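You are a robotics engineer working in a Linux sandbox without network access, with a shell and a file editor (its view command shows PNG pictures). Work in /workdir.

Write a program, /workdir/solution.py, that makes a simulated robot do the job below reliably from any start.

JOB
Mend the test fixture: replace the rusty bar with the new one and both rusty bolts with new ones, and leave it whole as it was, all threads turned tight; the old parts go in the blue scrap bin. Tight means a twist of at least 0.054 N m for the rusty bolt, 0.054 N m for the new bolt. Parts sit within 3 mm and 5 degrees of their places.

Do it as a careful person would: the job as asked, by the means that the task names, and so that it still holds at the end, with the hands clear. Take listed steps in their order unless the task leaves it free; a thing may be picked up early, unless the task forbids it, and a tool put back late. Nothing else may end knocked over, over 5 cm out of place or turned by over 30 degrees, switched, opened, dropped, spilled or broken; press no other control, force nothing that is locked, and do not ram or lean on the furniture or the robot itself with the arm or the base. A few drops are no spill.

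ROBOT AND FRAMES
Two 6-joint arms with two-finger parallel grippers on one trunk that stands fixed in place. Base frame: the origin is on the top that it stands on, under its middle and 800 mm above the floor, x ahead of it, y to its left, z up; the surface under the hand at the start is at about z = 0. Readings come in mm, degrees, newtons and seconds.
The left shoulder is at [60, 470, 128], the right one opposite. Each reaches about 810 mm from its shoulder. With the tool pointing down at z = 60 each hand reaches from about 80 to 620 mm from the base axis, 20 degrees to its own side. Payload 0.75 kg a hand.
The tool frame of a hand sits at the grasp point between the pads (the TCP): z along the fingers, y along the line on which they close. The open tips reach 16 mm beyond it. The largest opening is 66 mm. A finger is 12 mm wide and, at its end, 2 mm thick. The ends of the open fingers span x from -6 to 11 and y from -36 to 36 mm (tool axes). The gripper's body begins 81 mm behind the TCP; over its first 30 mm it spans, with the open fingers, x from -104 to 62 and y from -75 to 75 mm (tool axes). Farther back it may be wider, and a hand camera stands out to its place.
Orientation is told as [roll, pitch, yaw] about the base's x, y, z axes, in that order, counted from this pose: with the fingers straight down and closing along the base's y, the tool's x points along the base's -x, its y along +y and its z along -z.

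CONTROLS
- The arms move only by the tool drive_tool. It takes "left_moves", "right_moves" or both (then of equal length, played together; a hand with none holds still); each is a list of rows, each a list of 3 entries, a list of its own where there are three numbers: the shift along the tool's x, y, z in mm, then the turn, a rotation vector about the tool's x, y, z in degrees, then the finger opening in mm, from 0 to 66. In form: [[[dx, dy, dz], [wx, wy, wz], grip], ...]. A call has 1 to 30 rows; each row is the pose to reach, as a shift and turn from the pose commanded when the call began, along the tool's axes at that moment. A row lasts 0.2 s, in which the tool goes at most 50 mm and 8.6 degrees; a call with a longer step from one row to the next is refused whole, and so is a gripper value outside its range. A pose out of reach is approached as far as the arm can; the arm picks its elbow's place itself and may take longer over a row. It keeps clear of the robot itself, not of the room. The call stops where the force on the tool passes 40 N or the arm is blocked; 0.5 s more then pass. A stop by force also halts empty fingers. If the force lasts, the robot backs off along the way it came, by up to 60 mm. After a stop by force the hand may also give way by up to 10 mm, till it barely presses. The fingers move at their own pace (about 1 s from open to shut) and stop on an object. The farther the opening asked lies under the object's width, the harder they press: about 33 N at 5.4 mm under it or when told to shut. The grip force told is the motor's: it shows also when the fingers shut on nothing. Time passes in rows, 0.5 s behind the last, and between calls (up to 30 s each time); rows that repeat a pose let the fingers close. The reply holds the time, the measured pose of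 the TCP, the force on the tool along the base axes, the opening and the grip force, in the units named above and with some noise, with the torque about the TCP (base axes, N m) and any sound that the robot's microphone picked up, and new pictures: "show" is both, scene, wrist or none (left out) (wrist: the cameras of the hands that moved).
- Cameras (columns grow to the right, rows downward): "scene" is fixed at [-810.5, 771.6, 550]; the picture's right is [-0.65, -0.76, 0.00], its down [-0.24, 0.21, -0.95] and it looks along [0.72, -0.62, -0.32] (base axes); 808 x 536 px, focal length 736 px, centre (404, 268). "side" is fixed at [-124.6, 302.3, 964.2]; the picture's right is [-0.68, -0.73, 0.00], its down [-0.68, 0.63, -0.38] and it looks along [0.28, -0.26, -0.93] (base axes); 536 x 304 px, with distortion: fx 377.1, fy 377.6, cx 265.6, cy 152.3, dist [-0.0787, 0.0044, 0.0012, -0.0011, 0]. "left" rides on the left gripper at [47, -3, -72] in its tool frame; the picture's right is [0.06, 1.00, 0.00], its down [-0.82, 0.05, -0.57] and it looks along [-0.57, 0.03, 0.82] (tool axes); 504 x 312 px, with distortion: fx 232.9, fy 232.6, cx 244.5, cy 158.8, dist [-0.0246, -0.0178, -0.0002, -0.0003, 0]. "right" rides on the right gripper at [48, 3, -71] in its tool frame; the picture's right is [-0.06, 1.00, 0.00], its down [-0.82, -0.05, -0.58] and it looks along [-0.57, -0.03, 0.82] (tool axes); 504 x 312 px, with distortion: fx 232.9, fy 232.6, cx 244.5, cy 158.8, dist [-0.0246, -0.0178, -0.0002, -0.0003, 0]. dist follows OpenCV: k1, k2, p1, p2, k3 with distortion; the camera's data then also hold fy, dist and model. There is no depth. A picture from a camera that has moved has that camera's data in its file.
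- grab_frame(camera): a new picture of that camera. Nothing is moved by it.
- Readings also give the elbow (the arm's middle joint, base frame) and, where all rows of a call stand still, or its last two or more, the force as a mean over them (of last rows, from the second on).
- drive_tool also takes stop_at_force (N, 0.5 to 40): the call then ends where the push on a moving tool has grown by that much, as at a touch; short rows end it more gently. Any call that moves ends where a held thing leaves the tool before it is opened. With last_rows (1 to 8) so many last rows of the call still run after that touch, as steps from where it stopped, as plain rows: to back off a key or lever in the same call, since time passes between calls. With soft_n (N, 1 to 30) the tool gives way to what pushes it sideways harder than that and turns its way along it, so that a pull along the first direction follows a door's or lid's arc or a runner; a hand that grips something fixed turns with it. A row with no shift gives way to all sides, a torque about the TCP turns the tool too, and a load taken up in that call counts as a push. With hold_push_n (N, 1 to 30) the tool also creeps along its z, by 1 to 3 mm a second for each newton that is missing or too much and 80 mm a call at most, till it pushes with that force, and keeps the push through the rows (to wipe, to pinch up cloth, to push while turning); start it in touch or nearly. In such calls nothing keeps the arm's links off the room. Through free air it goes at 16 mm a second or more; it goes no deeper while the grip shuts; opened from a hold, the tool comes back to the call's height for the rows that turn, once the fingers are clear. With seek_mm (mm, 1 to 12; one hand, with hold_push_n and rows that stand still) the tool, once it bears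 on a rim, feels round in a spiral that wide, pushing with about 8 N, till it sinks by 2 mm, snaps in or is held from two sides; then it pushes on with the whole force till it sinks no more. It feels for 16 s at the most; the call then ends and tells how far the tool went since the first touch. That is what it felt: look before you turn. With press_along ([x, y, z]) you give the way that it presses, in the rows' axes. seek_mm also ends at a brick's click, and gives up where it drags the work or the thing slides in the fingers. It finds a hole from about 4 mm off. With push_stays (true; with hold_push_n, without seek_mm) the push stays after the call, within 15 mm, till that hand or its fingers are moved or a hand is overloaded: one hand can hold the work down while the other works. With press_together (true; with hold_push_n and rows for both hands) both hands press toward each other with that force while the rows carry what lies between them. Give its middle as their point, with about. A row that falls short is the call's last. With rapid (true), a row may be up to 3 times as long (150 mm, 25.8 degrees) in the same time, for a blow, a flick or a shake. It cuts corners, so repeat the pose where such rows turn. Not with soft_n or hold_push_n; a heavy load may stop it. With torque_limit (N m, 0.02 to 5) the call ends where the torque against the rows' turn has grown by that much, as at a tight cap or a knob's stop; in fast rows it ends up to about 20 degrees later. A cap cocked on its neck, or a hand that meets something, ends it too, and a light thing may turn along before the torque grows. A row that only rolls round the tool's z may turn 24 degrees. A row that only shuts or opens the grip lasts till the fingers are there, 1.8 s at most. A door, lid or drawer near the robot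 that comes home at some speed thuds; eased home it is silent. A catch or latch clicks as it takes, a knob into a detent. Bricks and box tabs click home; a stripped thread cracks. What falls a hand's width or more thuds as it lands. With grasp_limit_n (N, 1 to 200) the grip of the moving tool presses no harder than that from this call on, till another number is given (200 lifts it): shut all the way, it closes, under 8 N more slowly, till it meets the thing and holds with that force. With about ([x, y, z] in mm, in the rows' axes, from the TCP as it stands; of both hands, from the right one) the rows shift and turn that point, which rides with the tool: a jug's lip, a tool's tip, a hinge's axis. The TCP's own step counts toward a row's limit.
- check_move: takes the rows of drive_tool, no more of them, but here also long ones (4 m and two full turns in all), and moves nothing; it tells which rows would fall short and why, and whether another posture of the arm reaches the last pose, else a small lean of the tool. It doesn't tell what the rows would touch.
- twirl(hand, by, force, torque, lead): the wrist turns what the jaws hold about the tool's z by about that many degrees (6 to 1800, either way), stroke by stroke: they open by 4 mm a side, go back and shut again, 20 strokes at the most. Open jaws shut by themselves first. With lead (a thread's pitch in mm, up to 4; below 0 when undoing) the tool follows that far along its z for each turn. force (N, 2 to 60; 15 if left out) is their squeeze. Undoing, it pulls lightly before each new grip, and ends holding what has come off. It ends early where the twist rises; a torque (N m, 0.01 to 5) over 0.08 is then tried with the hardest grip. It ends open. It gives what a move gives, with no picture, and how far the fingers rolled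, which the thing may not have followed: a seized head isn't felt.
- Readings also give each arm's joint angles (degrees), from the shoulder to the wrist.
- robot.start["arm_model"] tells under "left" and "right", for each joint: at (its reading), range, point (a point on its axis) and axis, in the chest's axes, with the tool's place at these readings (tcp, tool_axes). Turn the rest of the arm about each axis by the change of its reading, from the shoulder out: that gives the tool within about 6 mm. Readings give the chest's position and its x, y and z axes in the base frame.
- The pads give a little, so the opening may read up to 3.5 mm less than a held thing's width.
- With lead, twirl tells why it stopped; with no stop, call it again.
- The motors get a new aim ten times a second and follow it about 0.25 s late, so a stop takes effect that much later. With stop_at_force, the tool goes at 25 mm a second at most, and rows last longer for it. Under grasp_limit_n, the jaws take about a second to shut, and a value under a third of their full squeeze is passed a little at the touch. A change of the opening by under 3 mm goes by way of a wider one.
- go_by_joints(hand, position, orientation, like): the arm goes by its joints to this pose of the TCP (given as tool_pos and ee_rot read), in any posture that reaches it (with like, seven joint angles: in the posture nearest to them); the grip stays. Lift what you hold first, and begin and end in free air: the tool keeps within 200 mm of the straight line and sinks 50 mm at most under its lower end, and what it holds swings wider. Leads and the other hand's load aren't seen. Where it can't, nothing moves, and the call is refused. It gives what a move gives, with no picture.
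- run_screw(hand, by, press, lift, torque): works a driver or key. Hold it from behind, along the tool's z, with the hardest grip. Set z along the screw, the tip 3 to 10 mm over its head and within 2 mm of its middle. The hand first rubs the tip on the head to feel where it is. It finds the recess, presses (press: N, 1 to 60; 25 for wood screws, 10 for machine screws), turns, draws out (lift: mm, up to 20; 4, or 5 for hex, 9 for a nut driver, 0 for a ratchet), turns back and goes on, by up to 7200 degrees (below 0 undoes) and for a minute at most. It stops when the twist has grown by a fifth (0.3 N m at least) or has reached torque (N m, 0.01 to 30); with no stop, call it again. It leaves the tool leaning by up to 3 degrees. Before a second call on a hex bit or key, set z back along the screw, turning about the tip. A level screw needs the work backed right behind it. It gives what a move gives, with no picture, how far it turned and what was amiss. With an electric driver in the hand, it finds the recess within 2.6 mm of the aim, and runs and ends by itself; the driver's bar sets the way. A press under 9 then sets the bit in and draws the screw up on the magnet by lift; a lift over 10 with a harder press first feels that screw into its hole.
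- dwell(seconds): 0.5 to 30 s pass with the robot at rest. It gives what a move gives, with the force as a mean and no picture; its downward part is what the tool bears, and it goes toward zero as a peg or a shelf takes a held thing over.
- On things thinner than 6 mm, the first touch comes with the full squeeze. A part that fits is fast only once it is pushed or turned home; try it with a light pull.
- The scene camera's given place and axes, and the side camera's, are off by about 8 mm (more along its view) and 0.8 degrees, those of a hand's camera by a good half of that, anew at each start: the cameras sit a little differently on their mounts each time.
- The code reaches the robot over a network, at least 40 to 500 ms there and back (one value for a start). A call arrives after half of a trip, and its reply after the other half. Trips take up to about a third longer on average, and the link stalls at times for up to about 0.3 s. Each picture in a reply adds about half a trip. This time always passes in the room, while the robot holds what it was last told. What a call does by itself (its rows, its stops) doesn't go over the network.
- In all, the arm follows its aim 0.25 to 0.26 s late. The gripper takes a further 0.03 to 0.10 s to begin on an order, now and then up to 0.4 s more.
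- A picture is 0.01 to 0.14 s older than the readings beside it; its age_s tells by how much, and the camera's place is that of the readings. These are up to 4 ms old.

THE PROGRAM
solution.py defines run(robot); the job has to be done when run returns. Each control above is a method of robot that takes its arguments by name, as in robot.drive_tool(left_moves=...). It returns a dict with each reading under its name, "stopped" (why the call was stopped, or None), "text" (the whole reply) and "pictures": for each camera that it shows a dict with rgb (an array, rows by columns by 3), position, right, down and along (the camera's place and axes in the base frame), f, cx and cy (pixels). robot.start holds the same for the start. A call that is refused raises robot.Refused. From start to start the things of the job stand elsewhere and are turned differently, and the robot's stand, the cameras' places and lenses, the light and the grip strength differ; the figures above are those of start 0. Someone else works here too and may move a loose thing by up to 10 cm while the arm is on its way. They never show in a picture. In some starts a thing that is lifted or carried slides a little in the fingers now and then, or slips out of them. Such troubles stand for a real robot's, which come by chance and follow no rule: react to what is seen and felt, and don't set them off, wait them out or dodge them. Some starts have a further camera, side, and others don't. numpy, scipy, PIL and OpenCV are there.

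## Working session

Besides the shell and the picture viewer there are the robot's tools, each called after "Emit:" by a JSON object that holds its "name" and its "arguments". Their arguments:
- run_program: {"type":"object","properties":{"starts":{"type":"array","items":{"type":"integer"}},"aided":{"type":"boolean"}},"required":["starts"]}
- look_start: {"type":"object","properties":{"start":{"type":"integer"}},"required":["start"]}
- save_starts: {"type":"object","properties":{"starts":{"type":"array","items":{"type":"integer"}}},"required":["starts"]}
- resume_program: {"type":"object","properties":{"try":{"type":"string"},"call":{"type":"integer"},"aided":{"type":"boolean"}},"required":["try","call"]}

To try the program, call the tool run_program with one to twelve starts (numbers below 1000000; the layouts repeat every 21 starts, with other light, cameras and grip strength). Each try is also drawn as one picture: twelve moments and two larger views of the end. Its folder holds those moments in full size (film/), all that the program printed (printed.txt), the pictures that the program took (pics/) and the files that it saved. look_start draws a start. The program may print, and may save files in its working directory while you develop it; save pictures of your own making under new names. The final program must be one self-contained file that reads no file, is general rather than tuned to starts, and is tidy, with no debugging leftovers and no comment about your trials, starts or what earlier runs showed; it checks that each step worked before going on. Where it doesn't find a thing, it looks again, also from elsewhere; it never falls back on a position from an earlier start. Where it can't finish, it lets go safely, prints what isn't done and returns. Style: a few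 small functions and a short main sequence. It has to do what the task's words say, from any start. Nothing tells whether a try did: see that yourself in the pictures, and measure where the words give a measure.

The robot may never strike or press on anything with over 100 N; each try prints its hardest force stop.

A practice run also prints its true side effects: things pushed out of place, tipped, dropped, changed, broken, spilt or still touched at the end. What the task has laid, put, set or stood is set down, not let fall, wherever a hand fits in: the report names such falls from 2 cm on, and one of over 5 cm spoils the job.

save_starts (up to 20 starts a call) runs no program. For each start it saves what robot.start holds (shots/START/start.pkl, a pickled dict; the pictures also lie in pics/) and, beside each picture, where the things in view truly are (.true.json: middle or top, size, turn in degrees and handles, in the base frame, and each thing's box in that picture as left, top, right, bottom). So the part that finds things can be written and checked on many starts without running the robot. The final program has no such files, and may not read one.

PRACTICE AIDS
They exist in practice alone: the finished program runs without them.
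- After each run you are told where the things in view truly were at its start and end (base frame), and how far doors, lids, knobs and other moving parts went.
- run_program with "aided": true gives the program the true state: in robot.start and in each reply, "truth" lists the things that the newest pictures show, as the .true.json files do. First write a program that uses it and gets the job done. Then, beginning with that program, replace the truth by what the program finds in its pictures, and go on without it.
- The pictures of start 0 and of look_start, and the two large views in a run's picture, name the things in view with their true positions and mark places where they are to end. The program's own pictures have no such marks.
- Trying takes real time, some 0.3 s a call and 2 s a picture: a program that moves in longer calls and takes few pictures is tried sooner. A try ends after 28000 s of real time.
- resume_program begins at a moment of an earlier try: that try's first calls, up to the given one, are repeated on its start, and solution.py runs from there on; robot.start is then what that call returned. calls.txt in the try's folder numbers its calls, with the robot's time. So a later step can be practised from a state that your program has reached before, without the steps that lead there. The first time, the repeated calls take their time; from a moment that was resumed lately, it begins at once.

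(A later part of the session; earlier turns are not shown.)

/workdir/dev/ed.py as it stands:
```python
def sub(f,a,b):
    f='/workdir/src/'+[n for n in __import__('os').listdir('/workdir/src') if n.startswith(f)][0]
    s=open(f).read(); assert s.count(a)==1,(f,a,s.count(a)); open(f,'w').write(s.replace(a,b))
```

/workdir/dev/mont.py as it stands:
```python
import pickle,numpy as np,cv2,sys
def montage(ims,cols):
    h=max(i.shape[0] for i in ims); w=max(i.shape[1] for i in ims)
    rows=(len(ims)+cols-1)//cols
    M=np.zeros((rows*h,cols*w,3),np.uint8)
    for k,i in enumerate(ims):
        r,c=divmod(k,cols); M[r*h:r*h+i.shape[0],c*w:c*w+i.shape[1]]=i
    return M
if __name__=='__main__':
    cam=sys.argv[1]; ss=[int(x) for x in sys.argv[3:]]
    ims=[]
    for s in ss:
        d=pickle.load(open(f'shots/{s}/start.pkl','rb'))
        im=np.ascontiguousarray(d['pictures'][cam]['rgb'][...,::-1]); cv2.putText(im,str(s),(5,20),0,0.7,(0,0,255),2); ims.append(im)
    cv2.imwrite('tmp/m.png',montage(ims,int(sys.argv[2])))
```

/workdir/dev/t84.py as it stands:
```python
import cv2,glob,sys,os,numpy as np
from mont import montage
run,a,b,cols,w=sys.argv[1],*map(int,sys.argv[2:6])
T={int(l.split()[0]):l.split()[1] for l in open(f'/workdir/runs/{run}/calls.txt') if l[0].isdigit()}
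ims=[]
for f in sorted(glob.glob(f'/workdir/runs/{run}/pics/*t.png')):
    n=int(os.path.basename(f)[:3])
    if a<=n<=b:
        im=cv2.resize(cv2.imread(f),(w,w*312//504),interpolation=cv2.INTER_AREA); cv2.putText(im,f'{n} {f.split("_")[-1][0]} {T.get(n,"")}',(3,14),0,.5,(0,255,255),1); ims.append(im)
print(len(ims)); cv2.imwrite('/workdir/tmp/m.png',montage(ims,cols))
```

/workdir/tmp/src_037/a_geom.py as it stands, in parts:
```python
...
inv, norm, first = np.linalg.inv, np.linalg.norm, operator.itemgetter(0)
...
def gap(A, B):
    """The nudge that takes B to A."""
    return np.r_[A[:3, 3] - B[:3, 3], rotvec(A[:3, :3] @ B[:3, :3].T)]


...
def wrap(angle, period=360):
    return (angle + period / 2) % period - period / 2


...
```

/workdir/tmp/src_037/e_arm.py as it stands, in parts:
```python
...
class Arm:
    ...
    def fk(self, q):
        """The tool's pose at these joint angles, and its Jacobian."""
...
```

Emit:
{"name": "run_program", "arguments": {"starts": [141,142,143,144,145,146,147,148,149,150,153,154]}}

```text
start 141: the program ran to its end; ended at 932 s after 489 calls; force stops 0; side effects: none; picture: runs/037_start141/film.png
truly, at the start (base frame, mm): new bar middle [137.0, 258.0, 13.0], turned 175.0 degrees; new bolt middle [71.0, 132.0, 28.0], turned -145.0 degrees; new bolt middle [218.0, 72.0, 20.0], turned -23.0 degrees; rusty bar middle [120.0, -70.0, 63.0], turned -90.0 degrees; rusty bolt middle [120.0, -42.0, 63.0], turned -90.0 degrees; rusty bolt middle [120.0, -98.0, 63.0], turned -90.0 degrees; blue scrap bin top [125.0, -296.0, 3.0], turned -119.0 degrees; fixture leaflet middle [353.0, 82.0, 133.0], turned -87.0 degrees; parts bin middle [432.0, -211.0, 38.0], turned -92.0 degrees; vise release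 button middle [515.0, -73.0, 48.0], slid to -0.0 (shut 0.0, open 6.0); vise handle middle [564.0, -186.0, 47.0], turned to 0.0 degrees (shut 0.0, open 360.0); blue scrap bin middle [125.0, -296.0, 38.0], turned -119.0 degrees; test block middle [563.0, 41.0, 43.0], turned -90.0 degrees; vise jaw middle [564.0, -4.0, 33.0], slid to 61.6 (shut 0.0, open 97.0); spares board middle [92.0, 140.0, 12.0], turned -102.0 degrees; test fixture middle [120.0, -70.0, 27.0], turned -90.0 degrees
truly, at the end (base frame, mm): new bar middle [120.0, -70.0, 63.0], turned 90.0 degrees; new bolt middle [120.0, -42.0, 63.0], turned -137.0 degrees; new bolt middle [120.0, -98.0, 63.0], turned -17.0 degrees; rusty bar middle [133.0, -301.0, 16.0], turned -29.0 degrees; rusty bolt middle [80.0, -303.0, 23.0], turned 150.0 degrees; rusty bolt middle [104.0, -258.0, 23.0], turned -29.0 degrees; blue scrap bin top [125.0, -296.0, 3.0], turned -119.0 degrees; blue scrap bin middle [125.0, -296.0, 38.0], turned -119.0 degrees; spares board middle [92.0, 140.0, 12.0], turned -102.0 degrees; fixture leaflet middle [353.0, 82.0, 133.0], turned -87.0 degrees; test fixture middle [120.0, -70.0, 27.0], turned -90.0 degrees; test block middle [245.0, 590.0, 34.0], turned -102.0 degrees; parts bin middle [432.0, -211.0, 38.0], turned -92.0 degrees; test block middle [395.0, 610.0, 34.0], turned -82.0 degrees
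truly, parts that move: vise release button slides from 0 (shut) to 6 (open) mm: -0 at the start, -0 to -0 on the way, -0 at the end; vise handle turns from 0 (shut) to 360 (open) degrees: 0 at the start, 0 to 0 on the way, 0 at the end; vise jaw slides from 0 (shut) to 97 (open) mm: 61.6 at the start, 61.6 to 61.6 on the way, 61.6 at the end
The fixture is mended.

start 142: the program ran to its end; ended at 932 s after 480 calls; force stops 0; side effects: none; picture: runs/037_start142/film.png
truly, at the start (base frame, mm): new bar middle [100.0, 283.0, 13.0], turned -118.0 degrees; new bolt middle [225.0, 30.0, 20.0], turned 165.0 degrees; new bolt middle [229.0, 155.0, 20.0], turned 92.0 degrees; rusty bar middle [120.0, -70.0, 63.0], turned -90.0 degrees; rusty bolt middle [120.0, -42.0, 63.0], turned -90.0 degrees; rusty bolt middle [120.0, -98.0, 63.0], turned -90.0 degrees; blue scrap bin top [94.0, -278.0, 3.0], turned -117.0 degrees; fixture leaflet middle [385.0, 139.0, 133.0], turned -93.0 degrees; parts bin middle [432.0, -211.0, 38.0], turned -92.0 degrees; vise handle middle [564.0, -186.0, 47.0], turned to 0.0 degrees (shut 0.0, open 360.0); vise release button middle [515.0, -73.0, 48.0], slid to -0.0 (shut 0.0, open 6.0); spares board middle [105.0, 118.0, 12.0], turned -97.0 degrees; test block middle [563.0, 41.0, 43.0], turned -90.0 degrees; vise jaw middle [564.0, -4.0, 33.0], slid to 61.6 (shut 0.0, open 97.0); blue scrap bin middle [93.0, -278.0, 38.0], turned -117.0 degrees; test fixture middle [120.0, -70.0, 27.0], turned -90.0 degrees
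truly, at the end (base frame, mm): new bar middle [120.0, -70.0, 63.0], turned -90.0 degrees; new bolt middle [120.0, -98.0, 63.0], turned 160.0 degrees; new bolt middle [120.0, -42.0, 63.0], turned -81.0 degrees; rusty bar middle [101.0, -280.0, 16.0], turned -27.0 degrees; rusty bolt middle [48.0, -283.0, 23.0], turned 155.0 degrees; rusty bolt middle [70.0, -239.0, 23.0], turned 150.0 degrees; blue scrap bin top [94.0, -278.0, 3.0], turned -117.0 degrees; blue scrap bin middle [93.0, -278.0, 38.0], turned -117.0 degrees; spares board middle [105.0, 118.0, 12.0], turned -97.0 degrees; fixture leaflet middle [385.0, 139.0, 133.0], turned -93.0 degrees; test fixture middle [120.0, -70.0, 27.0], turned -90.0 degrees; test block middle [245.0, 590.0, 34.0], turned -102.0 degrees; parts bin middle [432.0, -211.0, 38.0], turned -92.0 degrees; test block middle [395.0, 610.0, 34.0], turned -82.0 degrees
truly, parts that move: vise handle turns from 0 (shut) to 360 (open) degrees: 0 at the start, 0 to 0 on the way, 0 at the end; vise release button slides from 0 (shut) to 6 (open) mm: -0 at the start, -0 to -0 on the way, -0 at the end; vise jaw slides from 0 (shut) to 97 (open) mm: 61.6 at the start, 61.6 to 61.6 on the way, 61.6 at the end
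The fixture is mended.

start 143: the program ran to its end; ended at 933 s after 498 calls; force stops 0; side effects: none; picture: runs/037_start143/film.png
truly, at the start (base frame, mm): new bar middle [220.0, 142.0, 13.0], turned 52.0 degrees; new bolt middle [86.0, 234.0, 20.0], turned 40.0 degrees; new bolt middle [148.0, 47.0, 20.0], turned 45.0 degrees; rusty bar middle [120.0, -70.0, 63.0], turned -90.0 degrees; rusty bolt middle [120.0, -42.0, 63.0], turned -90.0 degrees; rusty bolt middle [120.0, -98.0, 63.0], turned -90.0 degrees; blue scrap bin top [98.0, -241.0, 3.0], turned -103.0 degrees; fixture leaflet middle [380.0, 81.0, 133.0], turned -88.0 degrees; parts bin middle [432.0, -211.0, 38.0], turned -92.0 degrees; spares board middle [100.0, 130.0, 12.0], turned -90.0 degrees; test fixture middle [120.0, -70.0, 27.0], turned -90.0 degrees; vise handle middle [564.0, -186.0, 47.0], turned to 0.0 degrees (shut 0.0, open 360.0); blue scrap bin middle [98.0, -241.0, 38.0], turned -103.0 degrees
truly, at the end (base frame, mm): new bar middle [120.0, -70.0, 63.0], turned -90.0 degrees; new bolt middle [120.0, -98.0, 63.0], turned -19.0 degrees; new bolt middle [120.0, -42.0, 63.0], turned 42.0 degrees; rusty bar middle [105.0, -243.0, 16.0], turned -12.0 degrees; rusty bolt middle [56.0, -260.0, 23.0], turned 172.0 degrees; rusty bolt middle [65.0, -210.0, 23.0], turned -13.0 degrees; blue scrap bin top [98.0, -241.0, 3.0], turned -103.0 degrees; blue scrap bin middle [98.0, -241.0, 38.0], turned -103.0 degrees; spares board middle [100.0, 130.0, 12.0], turned -90.0 degrees; test fixture middle [120.0, -70.0, 27.0], turned -90.0 degrees; test block middle [245.0, 590.0, 34.0], turned -102.0 degrees; fixture leaflet middle [380.0, 81.0, 133.0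], turned -88.0 degrees; parts bin middle [432.0, -211.0, 38.0], turned -92.0 degrees; test block middle [395.0, 610.0, 34.0], turned -82.0 degrees
truly, parts that move: vise handle turns from 0 (shut) to 360 (open) degrees: 0 at the start, 0 to 0 on the way, 0 at the end; vise release button slides from 0 (shut) to 6 (open) mm: -0 at the start, -0 to -0 on the way, -0 at the end
The fixture is mended.

start 144: the program ran to its end; ended at 1099 s after 583 calls; force stops 1, the hardest at 41 N; side effects: none; picture: runs/037_start144/film.png
truly, at the start (base frame, mm): new bar middle [82.0, 197.0, 21.0], turned -98.0 degrees; new bolt middle [182.0, 177.0, 20.0], turned 95.0 degrees; new bolt middle [89.0, 328.0, 20.0], turned -152.0 degrees; rusty bar middle [120.0, 30.0, 63.0], turned -90.0 degrees; rusty bolt middle [120.0, 58.0, 63.0], turned -90.0 degrees; rusty bolt middle [120.0, 2.0, 63.0], turned -90.0 degrees; blue scrap bin top [114.0, -191.0, 3.0], turned -125.0 degrees; parts bin middle [365.0, -590.0, 38.0], turned -90.0 degrees; medium bolt middle [383.0, -558.0, 7.0], turned -112.0 degrees; short bolt middle [371.0, -580.0, 14.0], turned -139.0 degrees; short bolt middle [375.0, -578.0, 8.0], turned -123.0 degrees; medium bolt middle [383.0, -584.0, 7.0], turned -124.0 degrees; medium bolt middle [352.0, -576.0, 8.0], turned -8.0 degrees; fixture leaflet middle [345.0, 246.0, 133.0], turned -96.0 degrees; pin rack middle [222.0, -635.0, 11.0], turned -90.0 degrees; short bolt middle [390.0, 692.0, 70.0], turned -82.0 degrees
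truly, at the end (base frame, mm): new bar middle [119.0, 29.0, 63.0], turned -90.0 degrees; new bolt middle [120.0, 1.0, 63.0], turned 45.0 degrees; new bolt middle [119.0, 57.0, 63.0], turned 16.0 degrees; rusty bar middle [124.0, -200.0, 16.0], turned -35.0 degrees; rusty bolt middle [68.0, -195.0, 23.0], turned 145.0 degrees; rusty bolt middle [99.0, -150.0, 23.0], turned -35.0 degrees; blue scrap bin top [114.0, -191.0, 3.0], turned -125.0 degrees; fixture leaflet middle [345.0, 246.0, 133.0], turned -96.0 degrees; blue scrap bin middle [114.0, -191.0, 38.0], turned -125.0 degrees; spares board middle [85.0, 216.0, 12.0], turned -98.0 degrees; test fixture middle [119.0, 29.0, 27.0], turned -90.0 degrees; pin rack middle [222.0, -635.0, 11.0], turned -90.0 degrees; medium bolt middle [383.0, -558.0, 7.0], turned -112.0 degrees; parts bin middle [365.0, -590.0, 38.0], turned -90.0 degrees; short bolt middle [371.0, -580.0, 14.0], turned -139.0 degrees; short bolt middle [375.0, -578.0, 8.0], turned -123.0 degrees
truly, parts that move: vise release button slides from 0 (shut) to 6 (open) mm: -0 at the start, -0 to -0 on the way, -0 at the end; vise jaw slides from 0 (shut) to 97 (open) mm: 61.6 at the start, 61.6 to 61.6 on the way, 61.6 at the end; vise handle turns from 0 (shut) to 360 (open) degrees: 0 at the start, 0 to 0 on the way, 0 at the end
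Trouble: something is in the way.
Trouble: out of reach.
The fixture is mended.

start 145: the program ran to its end; ended at 990 s after 514 calls; force stops 0; side effects: none; picture: runs/037_start145/film.png
truly, at the start (base frame, mm): new bar middle [130.0, 259.0, 13.0], turned 103.0 degrees; new bolt middle [105.0, 40.0, 20.0], turned 93.0 degrees; new bolt middle [168.0, 66.0, 20.0], turned -172.0 degrees; rusty bar middle [120.0, -70.0, 63.0], turned -90.0 degrees; rusty bolt middle [120.0, -42.0, 63.0], turned -90.0 degrees; rusty bolt middle [120.0, -98.0, 63.0], turned -90.0 degrees; blue scrap bin top [37.0, -261.0, 3.0], turned -108.0 degrees; fixture leaflet middle [343.0, 176.0, 133.0], turned -95.0 degrees; long bolt middle [555.0, 24.0, 89.0], turned -90.0 degrees; parts bin middle [432.0, -211.0, 38.0], turned -92.0 degrees; test block middle [563.0, 41.0, 43.0], turned -90.0 degrees; vise release button middle [515.0, -73.0, 48.0], slid to -0.0 (shut 0.0, open 6.0); vise jaw middle [564.0, -4.0, 33.0], slid to 61.6 (shut 0.0, open 97.0); spares board middle [100.0, 130.0, 12.0], turned -90.0 degrees; test fixture middle [120.0, -70.0, 27.0], turned -90.0 degrees; vise handle middle [564.0, -186.0, 47.0], turned to 0.0 degrees (shut 0.0, open 360.0)
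truly, at the end (base frame, mm): new bar middle [120.0, -70.0, 63.0], turned 91.0 degrees; new bolt middle [120.0, -42.0, 63.0], turned 101.0 degrees; new bolt middle [120.0, -98.0, 63.0], turned 162.0 degrees; rusty bar middle [47.0, -267.0, 16.0], turned -18.0 degrees; rusty bolt middle [-6.0, -276.0, 23.0], turned 161.0 degrees; rusty bolt middle [9.0, -229.0, 23.0], turned -18.0 degrees; blue scrap bin top [37.0, -261.0, 3.0], turned -108.0 degrees; blue scrap bin middle [36.0, -261.0, 38.0], turned -108.0 degrees; fixture leaflet middle [343.0, 176.0, 133.0], turned -95.0 degrees; spares board middle [100.0, 130.0, 12.0], turned -90.0 degrees; test fixture middle [120.0, -70.0, 27.0], turned -90.0 degrees; test block middle [245.0, 590.0, 34.0], turned -102.0 degrees; parts bin middle [432.0, -211.0, 38.0], turned -92.0 degrees; test block middle [395.0, 610.0, 34.0], turned -82.0 degrees
truly, parts that move: vise release button slides from 0 (shut) to 6 (open) mm: -0 at the start, -0 to -0 on the way, -0 at the end; vise jaw slides from 0 (shut) to 97 (open) mm: 61.6 at the start, 61.6 to 61.6 on the way, 61.6 at the end; vise handle turns from 0 (shut) to 360 (open) degrees: 0 at the start, 0 to 0 on the way, 0 at the end
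Trouble: there is no room to take hold of the new bolt.
The fixture is mended.

start 146: the program ran to its end; ended at 951 s after 507 calls; force stops 0; side effects: none; picture: runs/037_start146/film.png
truly, at the start (base frame, mm): new bar middle [28.0, 243.0, 19.0], turned 22.0 degrees; new bolt middle [205.0, 254.0, 20.0], turned 70.0 degrees; new bolt middle [203.0, 170.0, 20.0], turned 32.0 degrees; rusty bar middle [120.0, 30.0, 63.0], turned -90.0 degrees; rusty bolt middle [120.0, 58.0, 63.0], turned -90.0 degrees; rusty bolt middle [120.0, 2.0, 63.0], turned -90.0 degrees; blue scrap bin top [102.0, -204.0, 3.0], turned -85.0 degrees; parts bin middle [365.0, -590.0, 38.0], turned -90.0 degrees; medium bolt middle [383.0, -558.0, 7.0], turned -112.0 degrees; medium bolt middle [343.0, -551.0, 8.0], turned -76.0 degrees; short bolt middle [371.0, -580.0, 14.0], turned -139.0 degrees; short bolt middle [375.0, -578.0, 8.0], turned -123.0 degrees; medium bolt middle [383.0, -584.0, 7.0], turned -124.0 degrees; medium bolt middle [352.0, -576.0, 8.0], turned -8.0 degrees; fixture leaflet middle [358.0, 251.0, 133.0], turned -94.0 degrees; pin rack middle [222.0, -635.0, 11.0], turned -90.0 degrees
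truly, at the end (base frame, mm): new bar middle [120.0, 30.0, 63.0], turned 90.0 degrees; new bolt middle [120.0, 58.0, 63.0], turned 21.0 degrees; new bolt middle [120.0, 2.0, 63.0], turned -18.0 degrees; rusty bar middle [114.0, -209.0, 16.0], turned -176.0 degrees; rusty bolt middle [68.0, -237.0, 23.0], turned -175.0 degrees; rusty bolt middle [65.0, -185.0, 23.0], turned -175.0 degrees; blue scrap bin top [103.0, -205.0, 3.0], turned -85.0 degrees; blue scrap bin middle [102.0, -205.0, 38.0], turned -85.0 degrees; spares board middle [100.0, 230.0, 12.0], turned -90.0 degrees; fixture leaflet middle [358.0, 251.0, 133.0], turned -94.0 degrees; test fixture middle [120.0, 30.0, 27.0], turned -90.0 degrees; medium bolt middle [343.0, -551.0, 8.0], turned -76.0 degrees; pin rack middle [222.0, -635.0, 11.0], turned -90.0 degrees; medium bolt middle [383.0, -558.0, 7.0], turned -112.0 degrees; medium bolt middle [352.0, -576.0, 8.0], turned -8.0 degrees; parts bin middle [365.0, -590.0, 38.0], turned -90.0 degrees
truly, parts that move: vise release button slides from 0 (shut) to 6 (open) mm: -0 at the start, -0 to -0 on the way, -0 at the end; vise handle turns from 0 (shut) to 360 (open) degrees: 0 at the start, 0 to 0 on the way, 0 at the end; vise jaw slides from 0 (shut) to 97 (open) mm: 61.6 at the start, 61.6 to 61.6 on the way, 61.6 at the end
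The fixture is mended.

start 147: the program ran to its end; ended at 1027 s after 510 calls; force stops 0; side effects: none; picture: runs/037_start147/film.png
truly, at the start (base frame, mm): new bar middle [176.0, 276.0, 13.0], turned -154.0 degrees; new bolt middle [202.0, 59.0, 20.0], turned 3.0 degrees; new bolt middle [45.0, 290.0, 20.0], turned 25.0 degrees; rusty bar middle [120.0, -20.0, 63.0], turned -90.0 degrees; rusty bolt middle [120.0, 8.0, 63.0], turned -90.0 degrees; rusty bolt middle [120.0, -48.0, 63.0], turned -90.0 degrees; blue scrap bin top [55.0, -216.0, 3.0], turned -123.0 degrees; fixture leaflet middle [364.0, 201.0, 133.0], turned -86.0 degrees; parts bin middle [432.0, -161.0, 38.0], turned -92.0 degrees; vise release button middle [515.0, -23.0, 48.0], slid to -0.0 (shut 0.0, open 6.0); vise handle middle [564.0, -136.0, 47.0], turned to 0.0 degrees (shut 0.0, open 360.0); vise jaw middle [564.0, 46.0, 33.0], slid to 61.6 (shut 0.0, open 97.0); test fixture middle [120.0, -20.0, 27.0], turned -90.0 degrees; test block middle [563.0, 91.0, 43.0], turned -90.0 degrees; spares board middle [37.0, 173.0, 12.0], turned -88.0 degrees; blue scrap bin middle [55.0, -216.0, 38.0], turned -123.0 degrees
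truly, at the end (base frame, mm): new bar middle [120.0, -20.0, 63.0], turned 89.0 degrees; new bolt middle [120.0, -48.0, 63.0], turned -20.0 degrees; new bolt middle [120.0, 8.0, 63.0], turned 102.0 degrees; rusty bar middle [61.0, -217.0, 16.0], turned -33.0 degrees; rusty bolt middle [7.0, -215.0, 23.0], turned 147.0 degrees; rusty bolt middle [35.0, -174.0, 23.0], turned -33.0 degrees; blue scrap bin top [55.0, -216.0, 3.0], turned -123.0 degrees; blue scrap bin middle [55.0, -216.0, 38.0], turned -123.0 degrees; fixture leaflet middle [364.0, 201.0, 133.0], turned -86.0 degrees; spares board middle [37.0, 173.0, 12.0], turned -88.0 degrees; test fixture middle [120.0, -20.0, 27.0], turned -90.0 degrees; parts bin middle [432.0, -161.0, 38.0], turned -92.0 degrees; test block middle [245.0, 640.0, 34.0], turned -102.0 degrees; short bolt middle [390.0, 642.0, 70.0], turned -82.0 degrees; pin rack middle [222.0, -685.0, 11.0], turned -90.0 degrees; parts bin middle [364.0, -640.0, 38.0], turned -90.0 degrees
truly, parts that move: vise release button slides from 0 (shut) to 6 (open) mm: -0 at the start, -0 to -0 on the way, -0 at the end; vise handle turns from 0 (shut) to 360 (open) degrees: 0 at the start, 0 to 0 on the way, 0 at the end; vise jaw slides from 0 (shut) to 97 (open) mm: 61.6 at the start, 61.6 to 61.6 on the way, 61.6 at the end
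The fixture is mended.

start 148: the program ran to its end; ended at 982 s after 513 calls; force stops 0; side effects: none; picture: runs/037_start148/film.png
truly, at the start (base frame, mm): new bar middle [43.0, 230.0, 21.0], turned -67.0 degrees; new bolt middle [218.0, 219.0, 20.0], turned 158.0 degrees; new bolt middle [197.0, 131.0, 20.0], turned -139.0 degrees; rusty bar middle [120.0, 30.0, 63.0], turned -90.0 degrees; rusty bolt middle [120.0, 58.0, 63.0], turned -90.0 degrees; rusty bolt middle [120.0, 2.0, 63.0], turned -90.0 degrees; blue scrap bin top [169.0, -165.0, 3.0], turned -73.0 degrees; fixture leaflet middle [368.0, 180.0, 133.0], turned -91.0 degrees; parts bin middle [432.0, -111.0, 38.0], turned -92.0 degrees; test fixture middle [120.0, 30.0, 27.0], turned -90.0 degrees; blue scrap bin middle [168.0, -165.0, 38.0], turned -73.0 degrees; vise release button middle [516.0, 27.0, 48.0], slid to -0.0 (shut 0.0, open 6.0); long bolt middle [555.0, 124.0, 89.0], turned -90.0 degrees; vise handle middle [564.0, -86.0, 47.0], turned to 0.0 degrees (shut 0.0, open 360.0); vise jaw middle [564.0, 96.0, 33.0], slid to 61.6 (shut 0.0, open 97.0); short bolt middle [390.0, 692.0, 70.0], turned -82.0 degrees
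truly, at the end (base frame, mm): new bar middle [120.0, 30.0, 63.0], turned -90.0 degrees; new bolt middle [120.0, 58.0, 63.0], turned 101.0 degrees; new bolt middle [120.0, 2.0, 63.0], turned 164.0 degrees; rusty bar middle [177.0, -164.0, 16.0], turned -163.0 degrees; rusty bolt middle [140.0, -200.0, 23.0], turned -163.0 degrees; rusty bolt middle [125.0, -151.0, 23.0], turned 18.0 degrees; blue scrap bin top [169.0, -165.0, 3.0], turned -73.0 degrees; spares board middle [73.0, 242.0, 12.0], turned -67.0 degrees; blue scrap bin middle [168.0, -165.0, 38.0], turned -73.0 degrees; fixture leaflet middle [368.0, 180.0, 133.0], turned -91.0 degrees; test fixture middle [120.0, 30.0, 27.0], turned -90.0 degrees; pin rack middle [222.0, -635.0, 11.0], turned -90.0 degrees; parts bin middle [364.0, -590.0, 38.0], turned -90.0 degrees; parts bin middle [432.0, -111.0, 38.0], turned -92.0 degrees; test block middle [245.0, 690.0, 34.0], turned -102.0 degrees
truly, parts that move: vise release button slides from 0 (shut) to 6 (open) mm: -0 at the start, -0 to -0 on the way, -0 at the end; vise handle turns from 0 (shut) to 360 (open) degrees: 0 at the start, 0 to 0 on the way, 0 at the end; vise jaw slides from 0 (shut) to 97 (open) mm: 61.6 at the start, 61.6 to 61.6 on the way, 61.6 at the end
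Trouble: row 1 steps farther than a row can; nothing moved.
The fixture is mended.

start 149: the program ran to its end; ended at 1080 s after 505 calls; force stops 0; side effects: none; picture: runs/037_start149/film.png
truly, at the start (base frame, mm): new bar middle [84.0, 161.0, 21.0], turned -178.0 degrees; new bolt middle [214.0, 214.0, 20.0], turned -151.0 degrees; new bolt middle [224.0, -138.0, 20.0], turned 163.0 degrees; rusty bar middle [120.0, -70.0, 63.0], turned -90.0 degrees; rusty bolt middle [120.0, -42.0, 63.0], turned -90.0 degrees; rusty bolt middle [120.0, -98.0, 63.0], turned -90.0 degrees; blue scrap bin top [57.0, -293.0, 3.0], turned -104.0 degrees; fixture leaflet middle [377.0, 142.0, 133.0], turned -94.0 degrees; vise release button middle [515.0, -73.0, 48.0], slid to -0.0 (shut 0.0, open 6.0); parts bin middle [432.0, -211.0, 38.0], turned -92.0 degrees; test block middle [563.0, 41.0, 43.0], turned -90.0 degrees; vise jaw middle [564.0, -4.0, 33.0], slid to 61.6 (shut 0.0, open 97.0); spares board middle [130.0, 112.0, 12.0], turned -101.0 degrees; test fixture middle [120.0, -70.0, 27.0], turned -90.0 degrees; vise handle middle [564.0, -186.0, 47.0], turned to 0.0 degrees (shut 0.0, open 360.0); blue scrap bin middle [57.0, -293.0, 38.0], turned -104.0 degrees
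truly, at the end (base frame, mm): new bar middle [121.0, -70.0, 63.0], turned 90.0 degrees; new bolt middle [120.0, -98.0, 63.0], turned 163.0 degrees; new bolt middle [120.0, -42.0, 63.0], turned 165.0 degrees; rusty bar middle [65.0, -297.0, 16.0], turned -14.0 degrees; rusty bolt middle [16.0, -311.0, 23.0], turned 163.0 degrees; rusty bolt middle [27.0, -261.0, 23.0], turned -14.0 degrees; blue scrap bin top [57.0, -293.0, 3.0], turned -104.0 degrees; blue scrap bin middle [57.0, -293.0, 38.0], turned -104.0 degrees; spares board middle [130.0, 112.0, 12.0], turned -101.0 degrees; fixture leaflet middle [377.0, 142.0, 133.0], turned -94.0 degrees; test fixture middle [120.0, -70.0, 27.0], turned -90.0 degrees; test block middle [245.0, 590.0, 34.0], turned -102.0 degrees; parts bin middle [432.0, -211.0, 38.0], turned -92.0 degrees; short bolt middle [390.0, 592.0, 70.0], turned -82.0 degrees; test block middle [395.0, 610.0, 34.0], turned -82.0 degrees
truly, parts that move: vise release button slides from 0 (shut) to 6 (open) mm: -0 at the start, -0 to -0 on the way, -0 at the end; vise jaw slides from 0 (shut) to 97 (open) mm: 61.6 at the start, 61.6 to 61.6 on the way, 61.6 at the end; vise handle turns from 0 (shut) to 360 (open) degrees: 0 at the start, 0 to 0 on the way, 0 at the end
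The fixture is mended.

start 150: the program ran to its end; ended at 1113 s after 538 calls; force stops 0; side effects: none; picture: runs/037_start150/film.png
truly, at the start (base frame, mm): new bar middle [23.0, 158.0, 18.0], turned 123.0 degrees; new bolt middle [158.0, 40.0, 20.0], turned 27.0 degrees; new bolt middle [96.0, 141.0, 28.0], turned 178.0 degrees; rusty bar middle [120.0, -70.0, 63.0], turned -90.0 degrees; rusty bolt middle [120.0, -42.0, 63.0], turned -90.0 degrees; rusty bolt middle [120.0, -98.0, 63.0], turned -90.0 degrees; blue scrap bin top [49.0, -290.0, 3.0], turned -95.0 degrees; fixture leaflet middle [333.0, 180.0, 133.0], turned -84.0 degrees; parts bin middle [432.0, -211.0, 38.0], turned -92.0 degrees; test fixture middle [120.0, -70.0, 27.0], turned -90.0 degrees; vise handle middle [564.0, -186.0, 47.0], turned to 0.0 degrees (shut 0.0, open 360.0); long bolt middle [555.0, 24.0, 89.0], turned -90.0 degrees; spares board middle [100.0, 130.0, 12.0], turned -90.0 degrees; vise release button middle [515.0, -73.0, 48.0], slid to -0.0 (shut 0.0, open 6.0); test block middle [563.0, 41.0, 43.0], turned -90.0 degrees; vise jaw middle [564.0, -4.0, 33.0], slid to 61.6 (shut 0.0, open 97.0)
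truly, at the end (base frame, mm): new bar middle [121.0, -71.0, 63.0], turned 89.0 degrees; new bolt middle [121.0, -43.0, 63.0], turned -51.0 degrees; new bolt middle [120.0, -99.0, 63.0], turned 159.0 degrees; rusty bar middle [55.0, -291.0, 16.0], turned -4.0 degrees; rusty bolt middle [6.0, -313.0, 23.0], turned -6.0 degrees; rusty bolt middle [11.0, -263.0, 23.0], turned -5.0 degrees; blue scrap bin top [49.0, -290.0, 3.0], turned -95.0 degrees; blue scrap bin middle [49.0, -290.0, 38.0], turned -95.0 degrees; fixture leaflet middle [333.0, 180.0, 133.0], turned -84.0 degrees; spares board middle [100.0, 130.0, 12.0], turned -90.0 degrees; test fixture middle [121.0, -71.0, 27.0], turned -91.0 degrees; test block middle [245.0, 590.0, 34.0], turned -102.0 degrees; parts bin middle [432.0, -211.0, 38.0], turned -92.0 degrees; short bolt middle [390.0, 592.0, 70.0], turned -82.0 degrees; test block middle [395.0, 610.0, 34.0], turned -82.0 degrees
truly, parts that move: vise handle turns from 0 (shut) to 360 (open) degrees: 0 at the start, 0 to 0 on the way, 0 at the end; vise release button slides from 0 (shut) to 6 (open) mm: -0 at the start, -0 to -0 on the way, -0 at the end; vise jaw slides from 0 (shut) to 97 (open) mm: 61.6 at the start, 61.6 to 61.6 on the way, 61.6 at the end
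The fixture is mended.

start 153: the program ran to its end; ended at 1160 s after 603 calls; force stops 0; side effects: none; picture: runs/037_start153/film.png
truly, at the start (base frame, mm): new bar middle [-6.0, 274.0, 18.0], turned -27.0 degrees; new bolt middle [180.0, 226.0, 20.0], turned 170.0 degrees; new bolt middle [202.0, 326.0, 20.0], turned 34.0 degrees; rusty bar middle [120.0, 30.0, 63.0], turned -90.0 degrees; rusty bolt middle [120.0, 58.0, 63.0], turned -90.0 degrees; rusty bolt middle [120.0, 2.0, 63.0], turned -90.0 degrees; blue scrap bin top [146.0, -138.0, 3.0], turned -100.0 degrees; parts bin middle [365.0, -590.0, 38.0], turned -90.0 degrees; medium bolt middle [383.0, -558.0, 7.0], turned -112.0 degrees; short bolt middle [371.0, -580.0, 14.0], turned -139.0 degrees; short bolt middle [375.0, -578.0, 8.0], turned -123.0 degrees; medium bolt middle [383.0, -584.0, 7.0], turned -124.0 degrees; medium bolt middle [352.0, -576.0, 8.0], turned -8.0 degrees; fixture leaflet middle [331.0, 280.0, 133.0], turned -90.0 degrees; pin rack middle [222.0, -635.0, 11.0], turned -90.0 degrees; parts bin middle [432.0, -111.0, 38.0], turned -92.0 degrees
truly, at the end (base frame, mm): new bar middle [121.0, 30.0, 63.0], turned 90.0 degrees; new bolt middle [120.0, 2.0, 63.0], turned 47.0 degrees; new bolt middle [120.0, 58.0, 63.0], turned -16.0 degrees; rusty bar middle [154.0, -142.0, 16.0], turned 170.0 degrees; rusty bolt middle [104.0, -157.0, 23.0], turned 170.0 degrees; rusty bolt middle [113.0, -107.0, 23.0], turned 167.0 degrees; blue scrap bin top [146.0, -138.0, 3.0], turned -100.0 degrees; fixture leaflet middle [331.0, 280.0, 133.0], turned -90.0 degrees; spares board middle [72.0, 233.0, 12.0], turned -102.0 degrees; blue scrap bin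 middle [145.0, -138.0, 38.0], turned -100.0 degrees; test fixture middle [120.0, 30.0, 27.0], turned -90.0 degrees; pin rack middle [222.0, -635.0, 11.0], turned -90.0 degrees; medium bolt middle [383.0, -558.0, 7.0], turned -112.0 degrees; medium bolt middle [352.0, -576.0, 8.0], turned -8.0 degrees; parts bin middle [365.0, -590.0, 38.0], turned -90.0 degrees; short bolt middle [371.0, -580.0, 14.0], turned -139.0 degrees
truly, parts that move: vise release button slides from 0 (shut) to 6 (open) mm: -0 at the start, -0 to -0 on the way, -0 at the end; vise handle turns from 0 (shut) to 360 (open) degrees: 0 at the start, 0 to 0 on the way, 0 at the end; vise jaw slides from 0 (shut) to 97 (open) mm: 61.6 at the start, 61.6 to 61.6 on the way, 61.6 at the end
Trouble: the new bar is not where it was seen.
Trouble: the new bar is not seen on the fixture.
The fixture is mended.

start 154: the program ran to its end; ended at 1178 s after 611 calls; force stops 0; side effects: none; picture: runs/037_start154/film.png
truly, at the start (base frame, mm): new bar middle [168.0, 305.0, 17.0], turned 89.0 degrees; new bolt middle [22.0, 237.0, 20.0], turned -108.0 degrees; new bolt middle [32.0, 294.0, 20.0], turned 10.0 degrees; rusty bar middle [120.0, 30.0, 63.0], turned -90.0 degrees; rusty bolt middle [120.0, 58.0, 63.0], turned -90.0 degrees; rusty bolt middle [120.0, 2.0, 63.0], turned -90.0 degrees; blue scrap bin top [177.0, -176.0, 3.0], turned -102.0 degrees; parts bin middle [365.0, -590.0, 38.0], turned -90.0 degrees; medium bolt middle [383.0, -558.0, 7.0], turned -112.0 degrees; short bolt middle [371.0, -580.0, 14.0], turned -139.0 degrees; short bolt middle [375.0, -578.0, 8.0], turned -123.0 degrees; medium bolt middle [383.0, -584.0, 7.0], turned -124.0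 degrees; medium bolt middle [352.0, -576.0, 8.0], turned -8.0 degrees; fixture leaflet middle [315.0, 269.0, 133.0], turned -90.0 degrees; pin rack middle [222.0, -635.0, 11.0], turned -90.0 degrees; spares board middle [100.0, 230.0, 12.0], turned -90.0 degrees
truly, at the end (base frame, mm): new bar middle [120.0, 29.0, 63.0], turned 89.0 degrees; new bolt middle [120.0, 57.0, 63.0], turned -137.0 degrees; new bolt middle [120.0, 1.0, 63.0], turned -121.0 degrees; rusty bar middle [186.0, -181.0, 16.0], turned 168.0 degrees; rusty bolt middle [134.0, -196.0, 23.0], turned -12.0 degrees; rusty bolt middle [146.0, -146.0, 23.0], turned 169.0 degrees; blue scrap bin top [177.0, -176.0, 3.0], turned -102.0 degrees; fixture leaflet middle [329.0, 268.0, 133.0], turned -91.0 degrees; spares board middle [100.0, 230.0, 12.0], turned -90.0 degrees; blue scrap bin middle [176.0, -176.0, 38.0], turned -102.0 degrees; test fixture middle [120.0, 29.0, 27.0], turned -90.0 degrees; pin rack middle [222.0, -635.0, 11.0], turned -90.0 degrees; medium bolt middle [383.0, -558.0, 7.0], turned -112.0 degrees; medium bolt middle [352.0, -576.0, 8.0], turned -8.0 degrees; parts bin middle [365.0, -590.0, 38.0], turned -90.0 degrees; short bolt middle [371.0, -580.0, 14.0], turned -139.0 degrees
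truly, parts that move: vise release button slides from 0 (shut) to 6 (open) mm: -0 at the start, -0 to -0 on the way, -0 at the end; vise handle turns from 0 (shut) to 360 (open) degrees: 0 at the start, 0 to 0 on the way, 0 at the end; vise jaw slides from 0 (shut) to 97 (open) mm: 61.6 at the start, 61.6 to 61.6 on the way, 61.6 at the end
Trouble: the fingers have not closed on the bolt's head.
The fixture is mended.
```

```bash
cd /workdir/dev; cmp ../solution.py ../runs/037_start141/solution.py && echo same; cp ../solution.py ../tmp/final_037.py; python - <<'E'
import cv2,glob,os
from mont import montage
ims=[]
for d in sorted(glob.glob('/workdir/runs/037_start*')):
    im=cv2.imread(d+'/film.png')[600:1000,0:640]; im=cv2.resize(im,(400,250),interpolation=cv2.INTER_AREA)
    f=sorted(glob.glob(d+'/film/*.png'))[-1]; im=cv2.resize(cv2.imread(f),(400,250),interpolation=cv2.INTER_AREA)
    cv2.putText(im,d[-3:],(3,16),0,.6,(0,255,255),2); ims.append(im)
cv2.imwrite('/workdir/tmp/m.png',montage(ims,4))
E
```

```text
same
```

View /workdir/tmp/m.png

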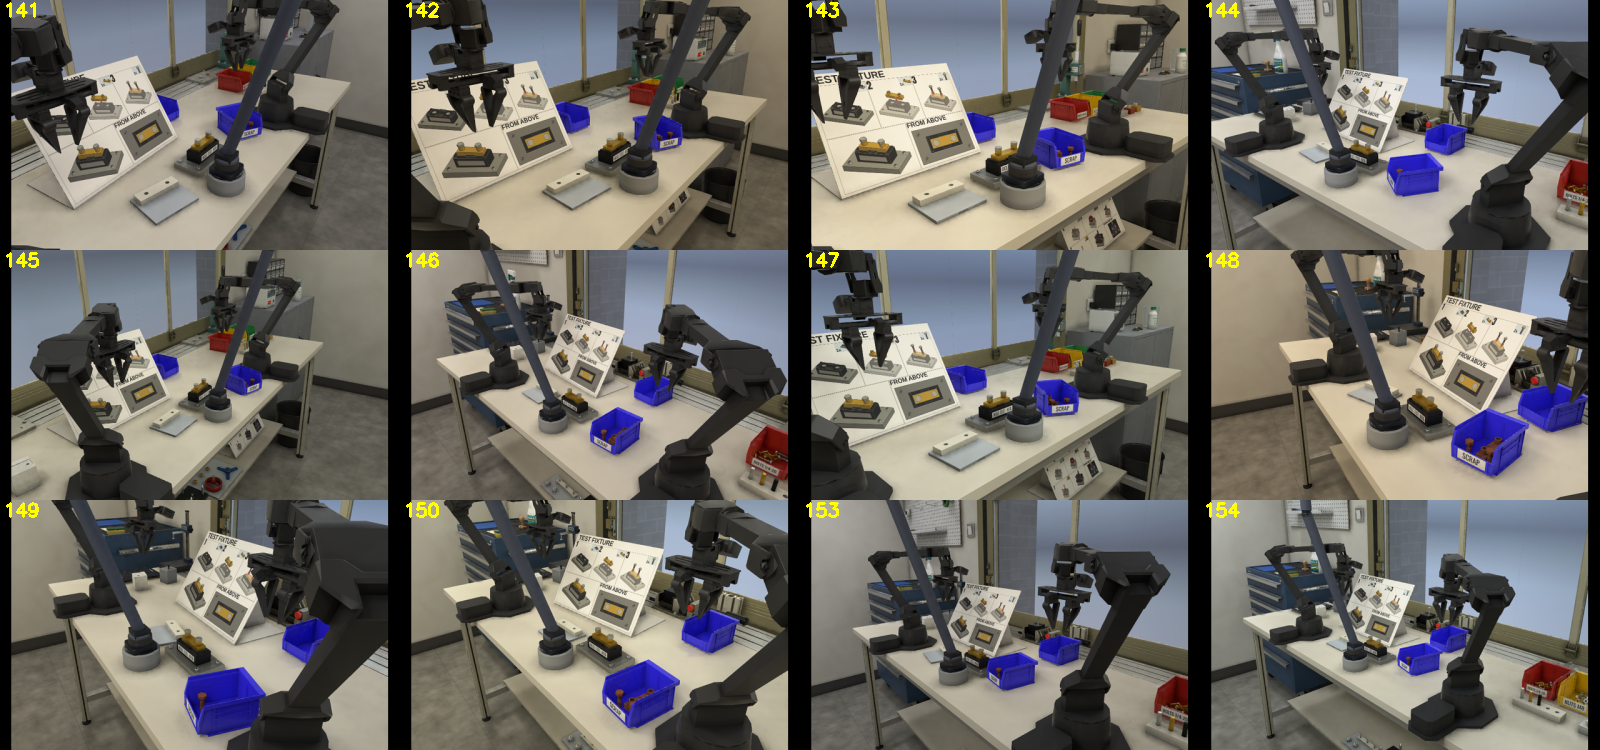

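```bash
cd /workdir; grep -v "drive_tool$\|grab_frame$" runs/037_start148/calls.txt | head; awk '$1<=12 {printf "%s:%.1f%s ", $1, $2-p, ($4=="drive_tool"?"":"G")} {p=$2}' runs/037_start148/calls.txt; echo; for s in 144 145 148 153 154; do echo $s $(ls runs/037_start$s/pics/*t.png | sed 's/.*\///; s/_\(.\).*/\1/' | tr '\n' ' '); done; cd dev; python t84.py 037_start144 200 420 7 205
```

```text
1:4.1 2:4.1 3:0.2G 4:1.9 5:0.1G 6:1.9 7:0.1G 8:1.9 9:0.2G 10:1.9 11:0.1G 12:10.9 
144 000l 000r 006l 009l 011l 013l 016l 020r 023r 025r 027r 030r 033r 035r 127r 135r 139r 142r 235r 243r 245r 248r 259r 267r 273l 277l 286l 290l 296l 308l 312l 321l 334l 337r 341l 345l 351l 355l 357l 371l 380l 384l 391l 396l 398l 411r 413r 473r 509r 512r 596r
145 000l 000r 004l 006l 008l 011l 013l 017r 020r 022r 024r 027r 030r 032r 124r 132r 134r 137r 219r 226r 229r 232r 239r 248r 254l 258l 269l 283l 287r 291l 295l 302l 306l 308l 321l 323l 325l 327l 329l 332r 334r 336r 338r 341r 346l 350l 355l 359l 361l 372r 374r 435r 470r 473r 534r
148 000l 000r 004l 006l 008l 011l 013l 017r 020r 022r 024r 027r 030r 032r 132r 140r 143r 146r 231r 239r 241r 244r 252r 260r 266l 268l 276l 291l 295r 299l 303l 308l 313l 315l 326l 330l 339l 343l 345l 357r 359r 421r 423r 456r 460r 522r
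153 000l 000r 006l 009l 011l 013l 016l 020r 023r 025r 027r 030r 033r 035r 136r 144r 146r 150r 229r 236r 238r 242r 251r 260r 266l 272l 277l 279l 281l 283l 286l 289r 291r 293r 295r 297r 302l 307l 316l 329l 333r 338l 340l 342l 344l 346l 350r 352r 354r 356r 358r 363l 365l 373l 387l 390r 394l 398l 403l 408l 410l 423l 425l 430l 435l 437l 450r 453r 517r 554r 557r 622r
154 000l 000r 006l 009l 011l 013l 016l 020r 023r 025r 027r 030r 033r 035r 135r 143r 145r 149r 247r 255r 257r 260r 271r 279r 285l 289l 297l 312l 316r 320l 324l 330l 335l 337l 348l 350l 356l 360l 362l 373r 375r 445r 482r 487r 525r 528r 565r 626r
29
```

View /workdir/tmp/m.png

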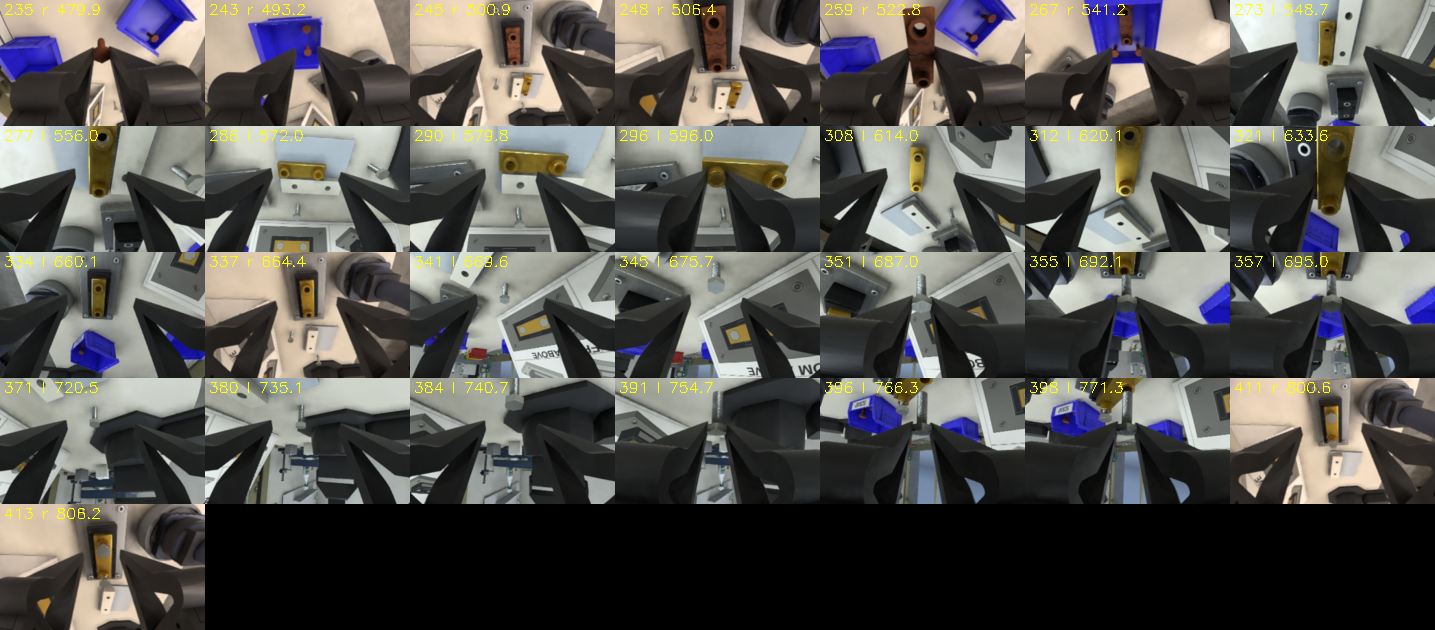

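```bash
cd /workdir/dev; python - <<'E'
from ed import sub
sub('e_arm','''        """Commands these joint angles, one set for each row."""
        for part in (path[k:k + 30] for k in range(0, len(path), 30)):
''','''        """Commands these joint angles, one set for each row; a step that is too long for a row is split."""
        rows = []
        for before, q in zip([self.command, *path], path):
            step = gap(self.fk(q)[0], self.fk(before)[0])
            splits = int(max(norm(step[:3]) / 45, norm(step[3:]) / 8.2))
            rows += [q - wrap(q - before) * share for share in np.linspace(1, 0, 2 + 2 * splits)[1:]]
        for part in (rows[k:k + 30] for k in range(0, len(rows), 30)):
''')
E
python - <<'E'
import cv2,glob
from mont import montage
ims=[cv2.imread(glob.glob(f'/workdir/runs/037_start153/pics/{n}_*t.png')[0]) for n in (316,329,333,365,373,390)]
cv2.imwrite('/workdir/tmp/m.png',montage([cv2.resize(i[:200,130:380],None,fx=2,fy=2,interpolation=cv2.INTER_CUBIC) for i in ims],3))
E
```

```text
(no output)
```

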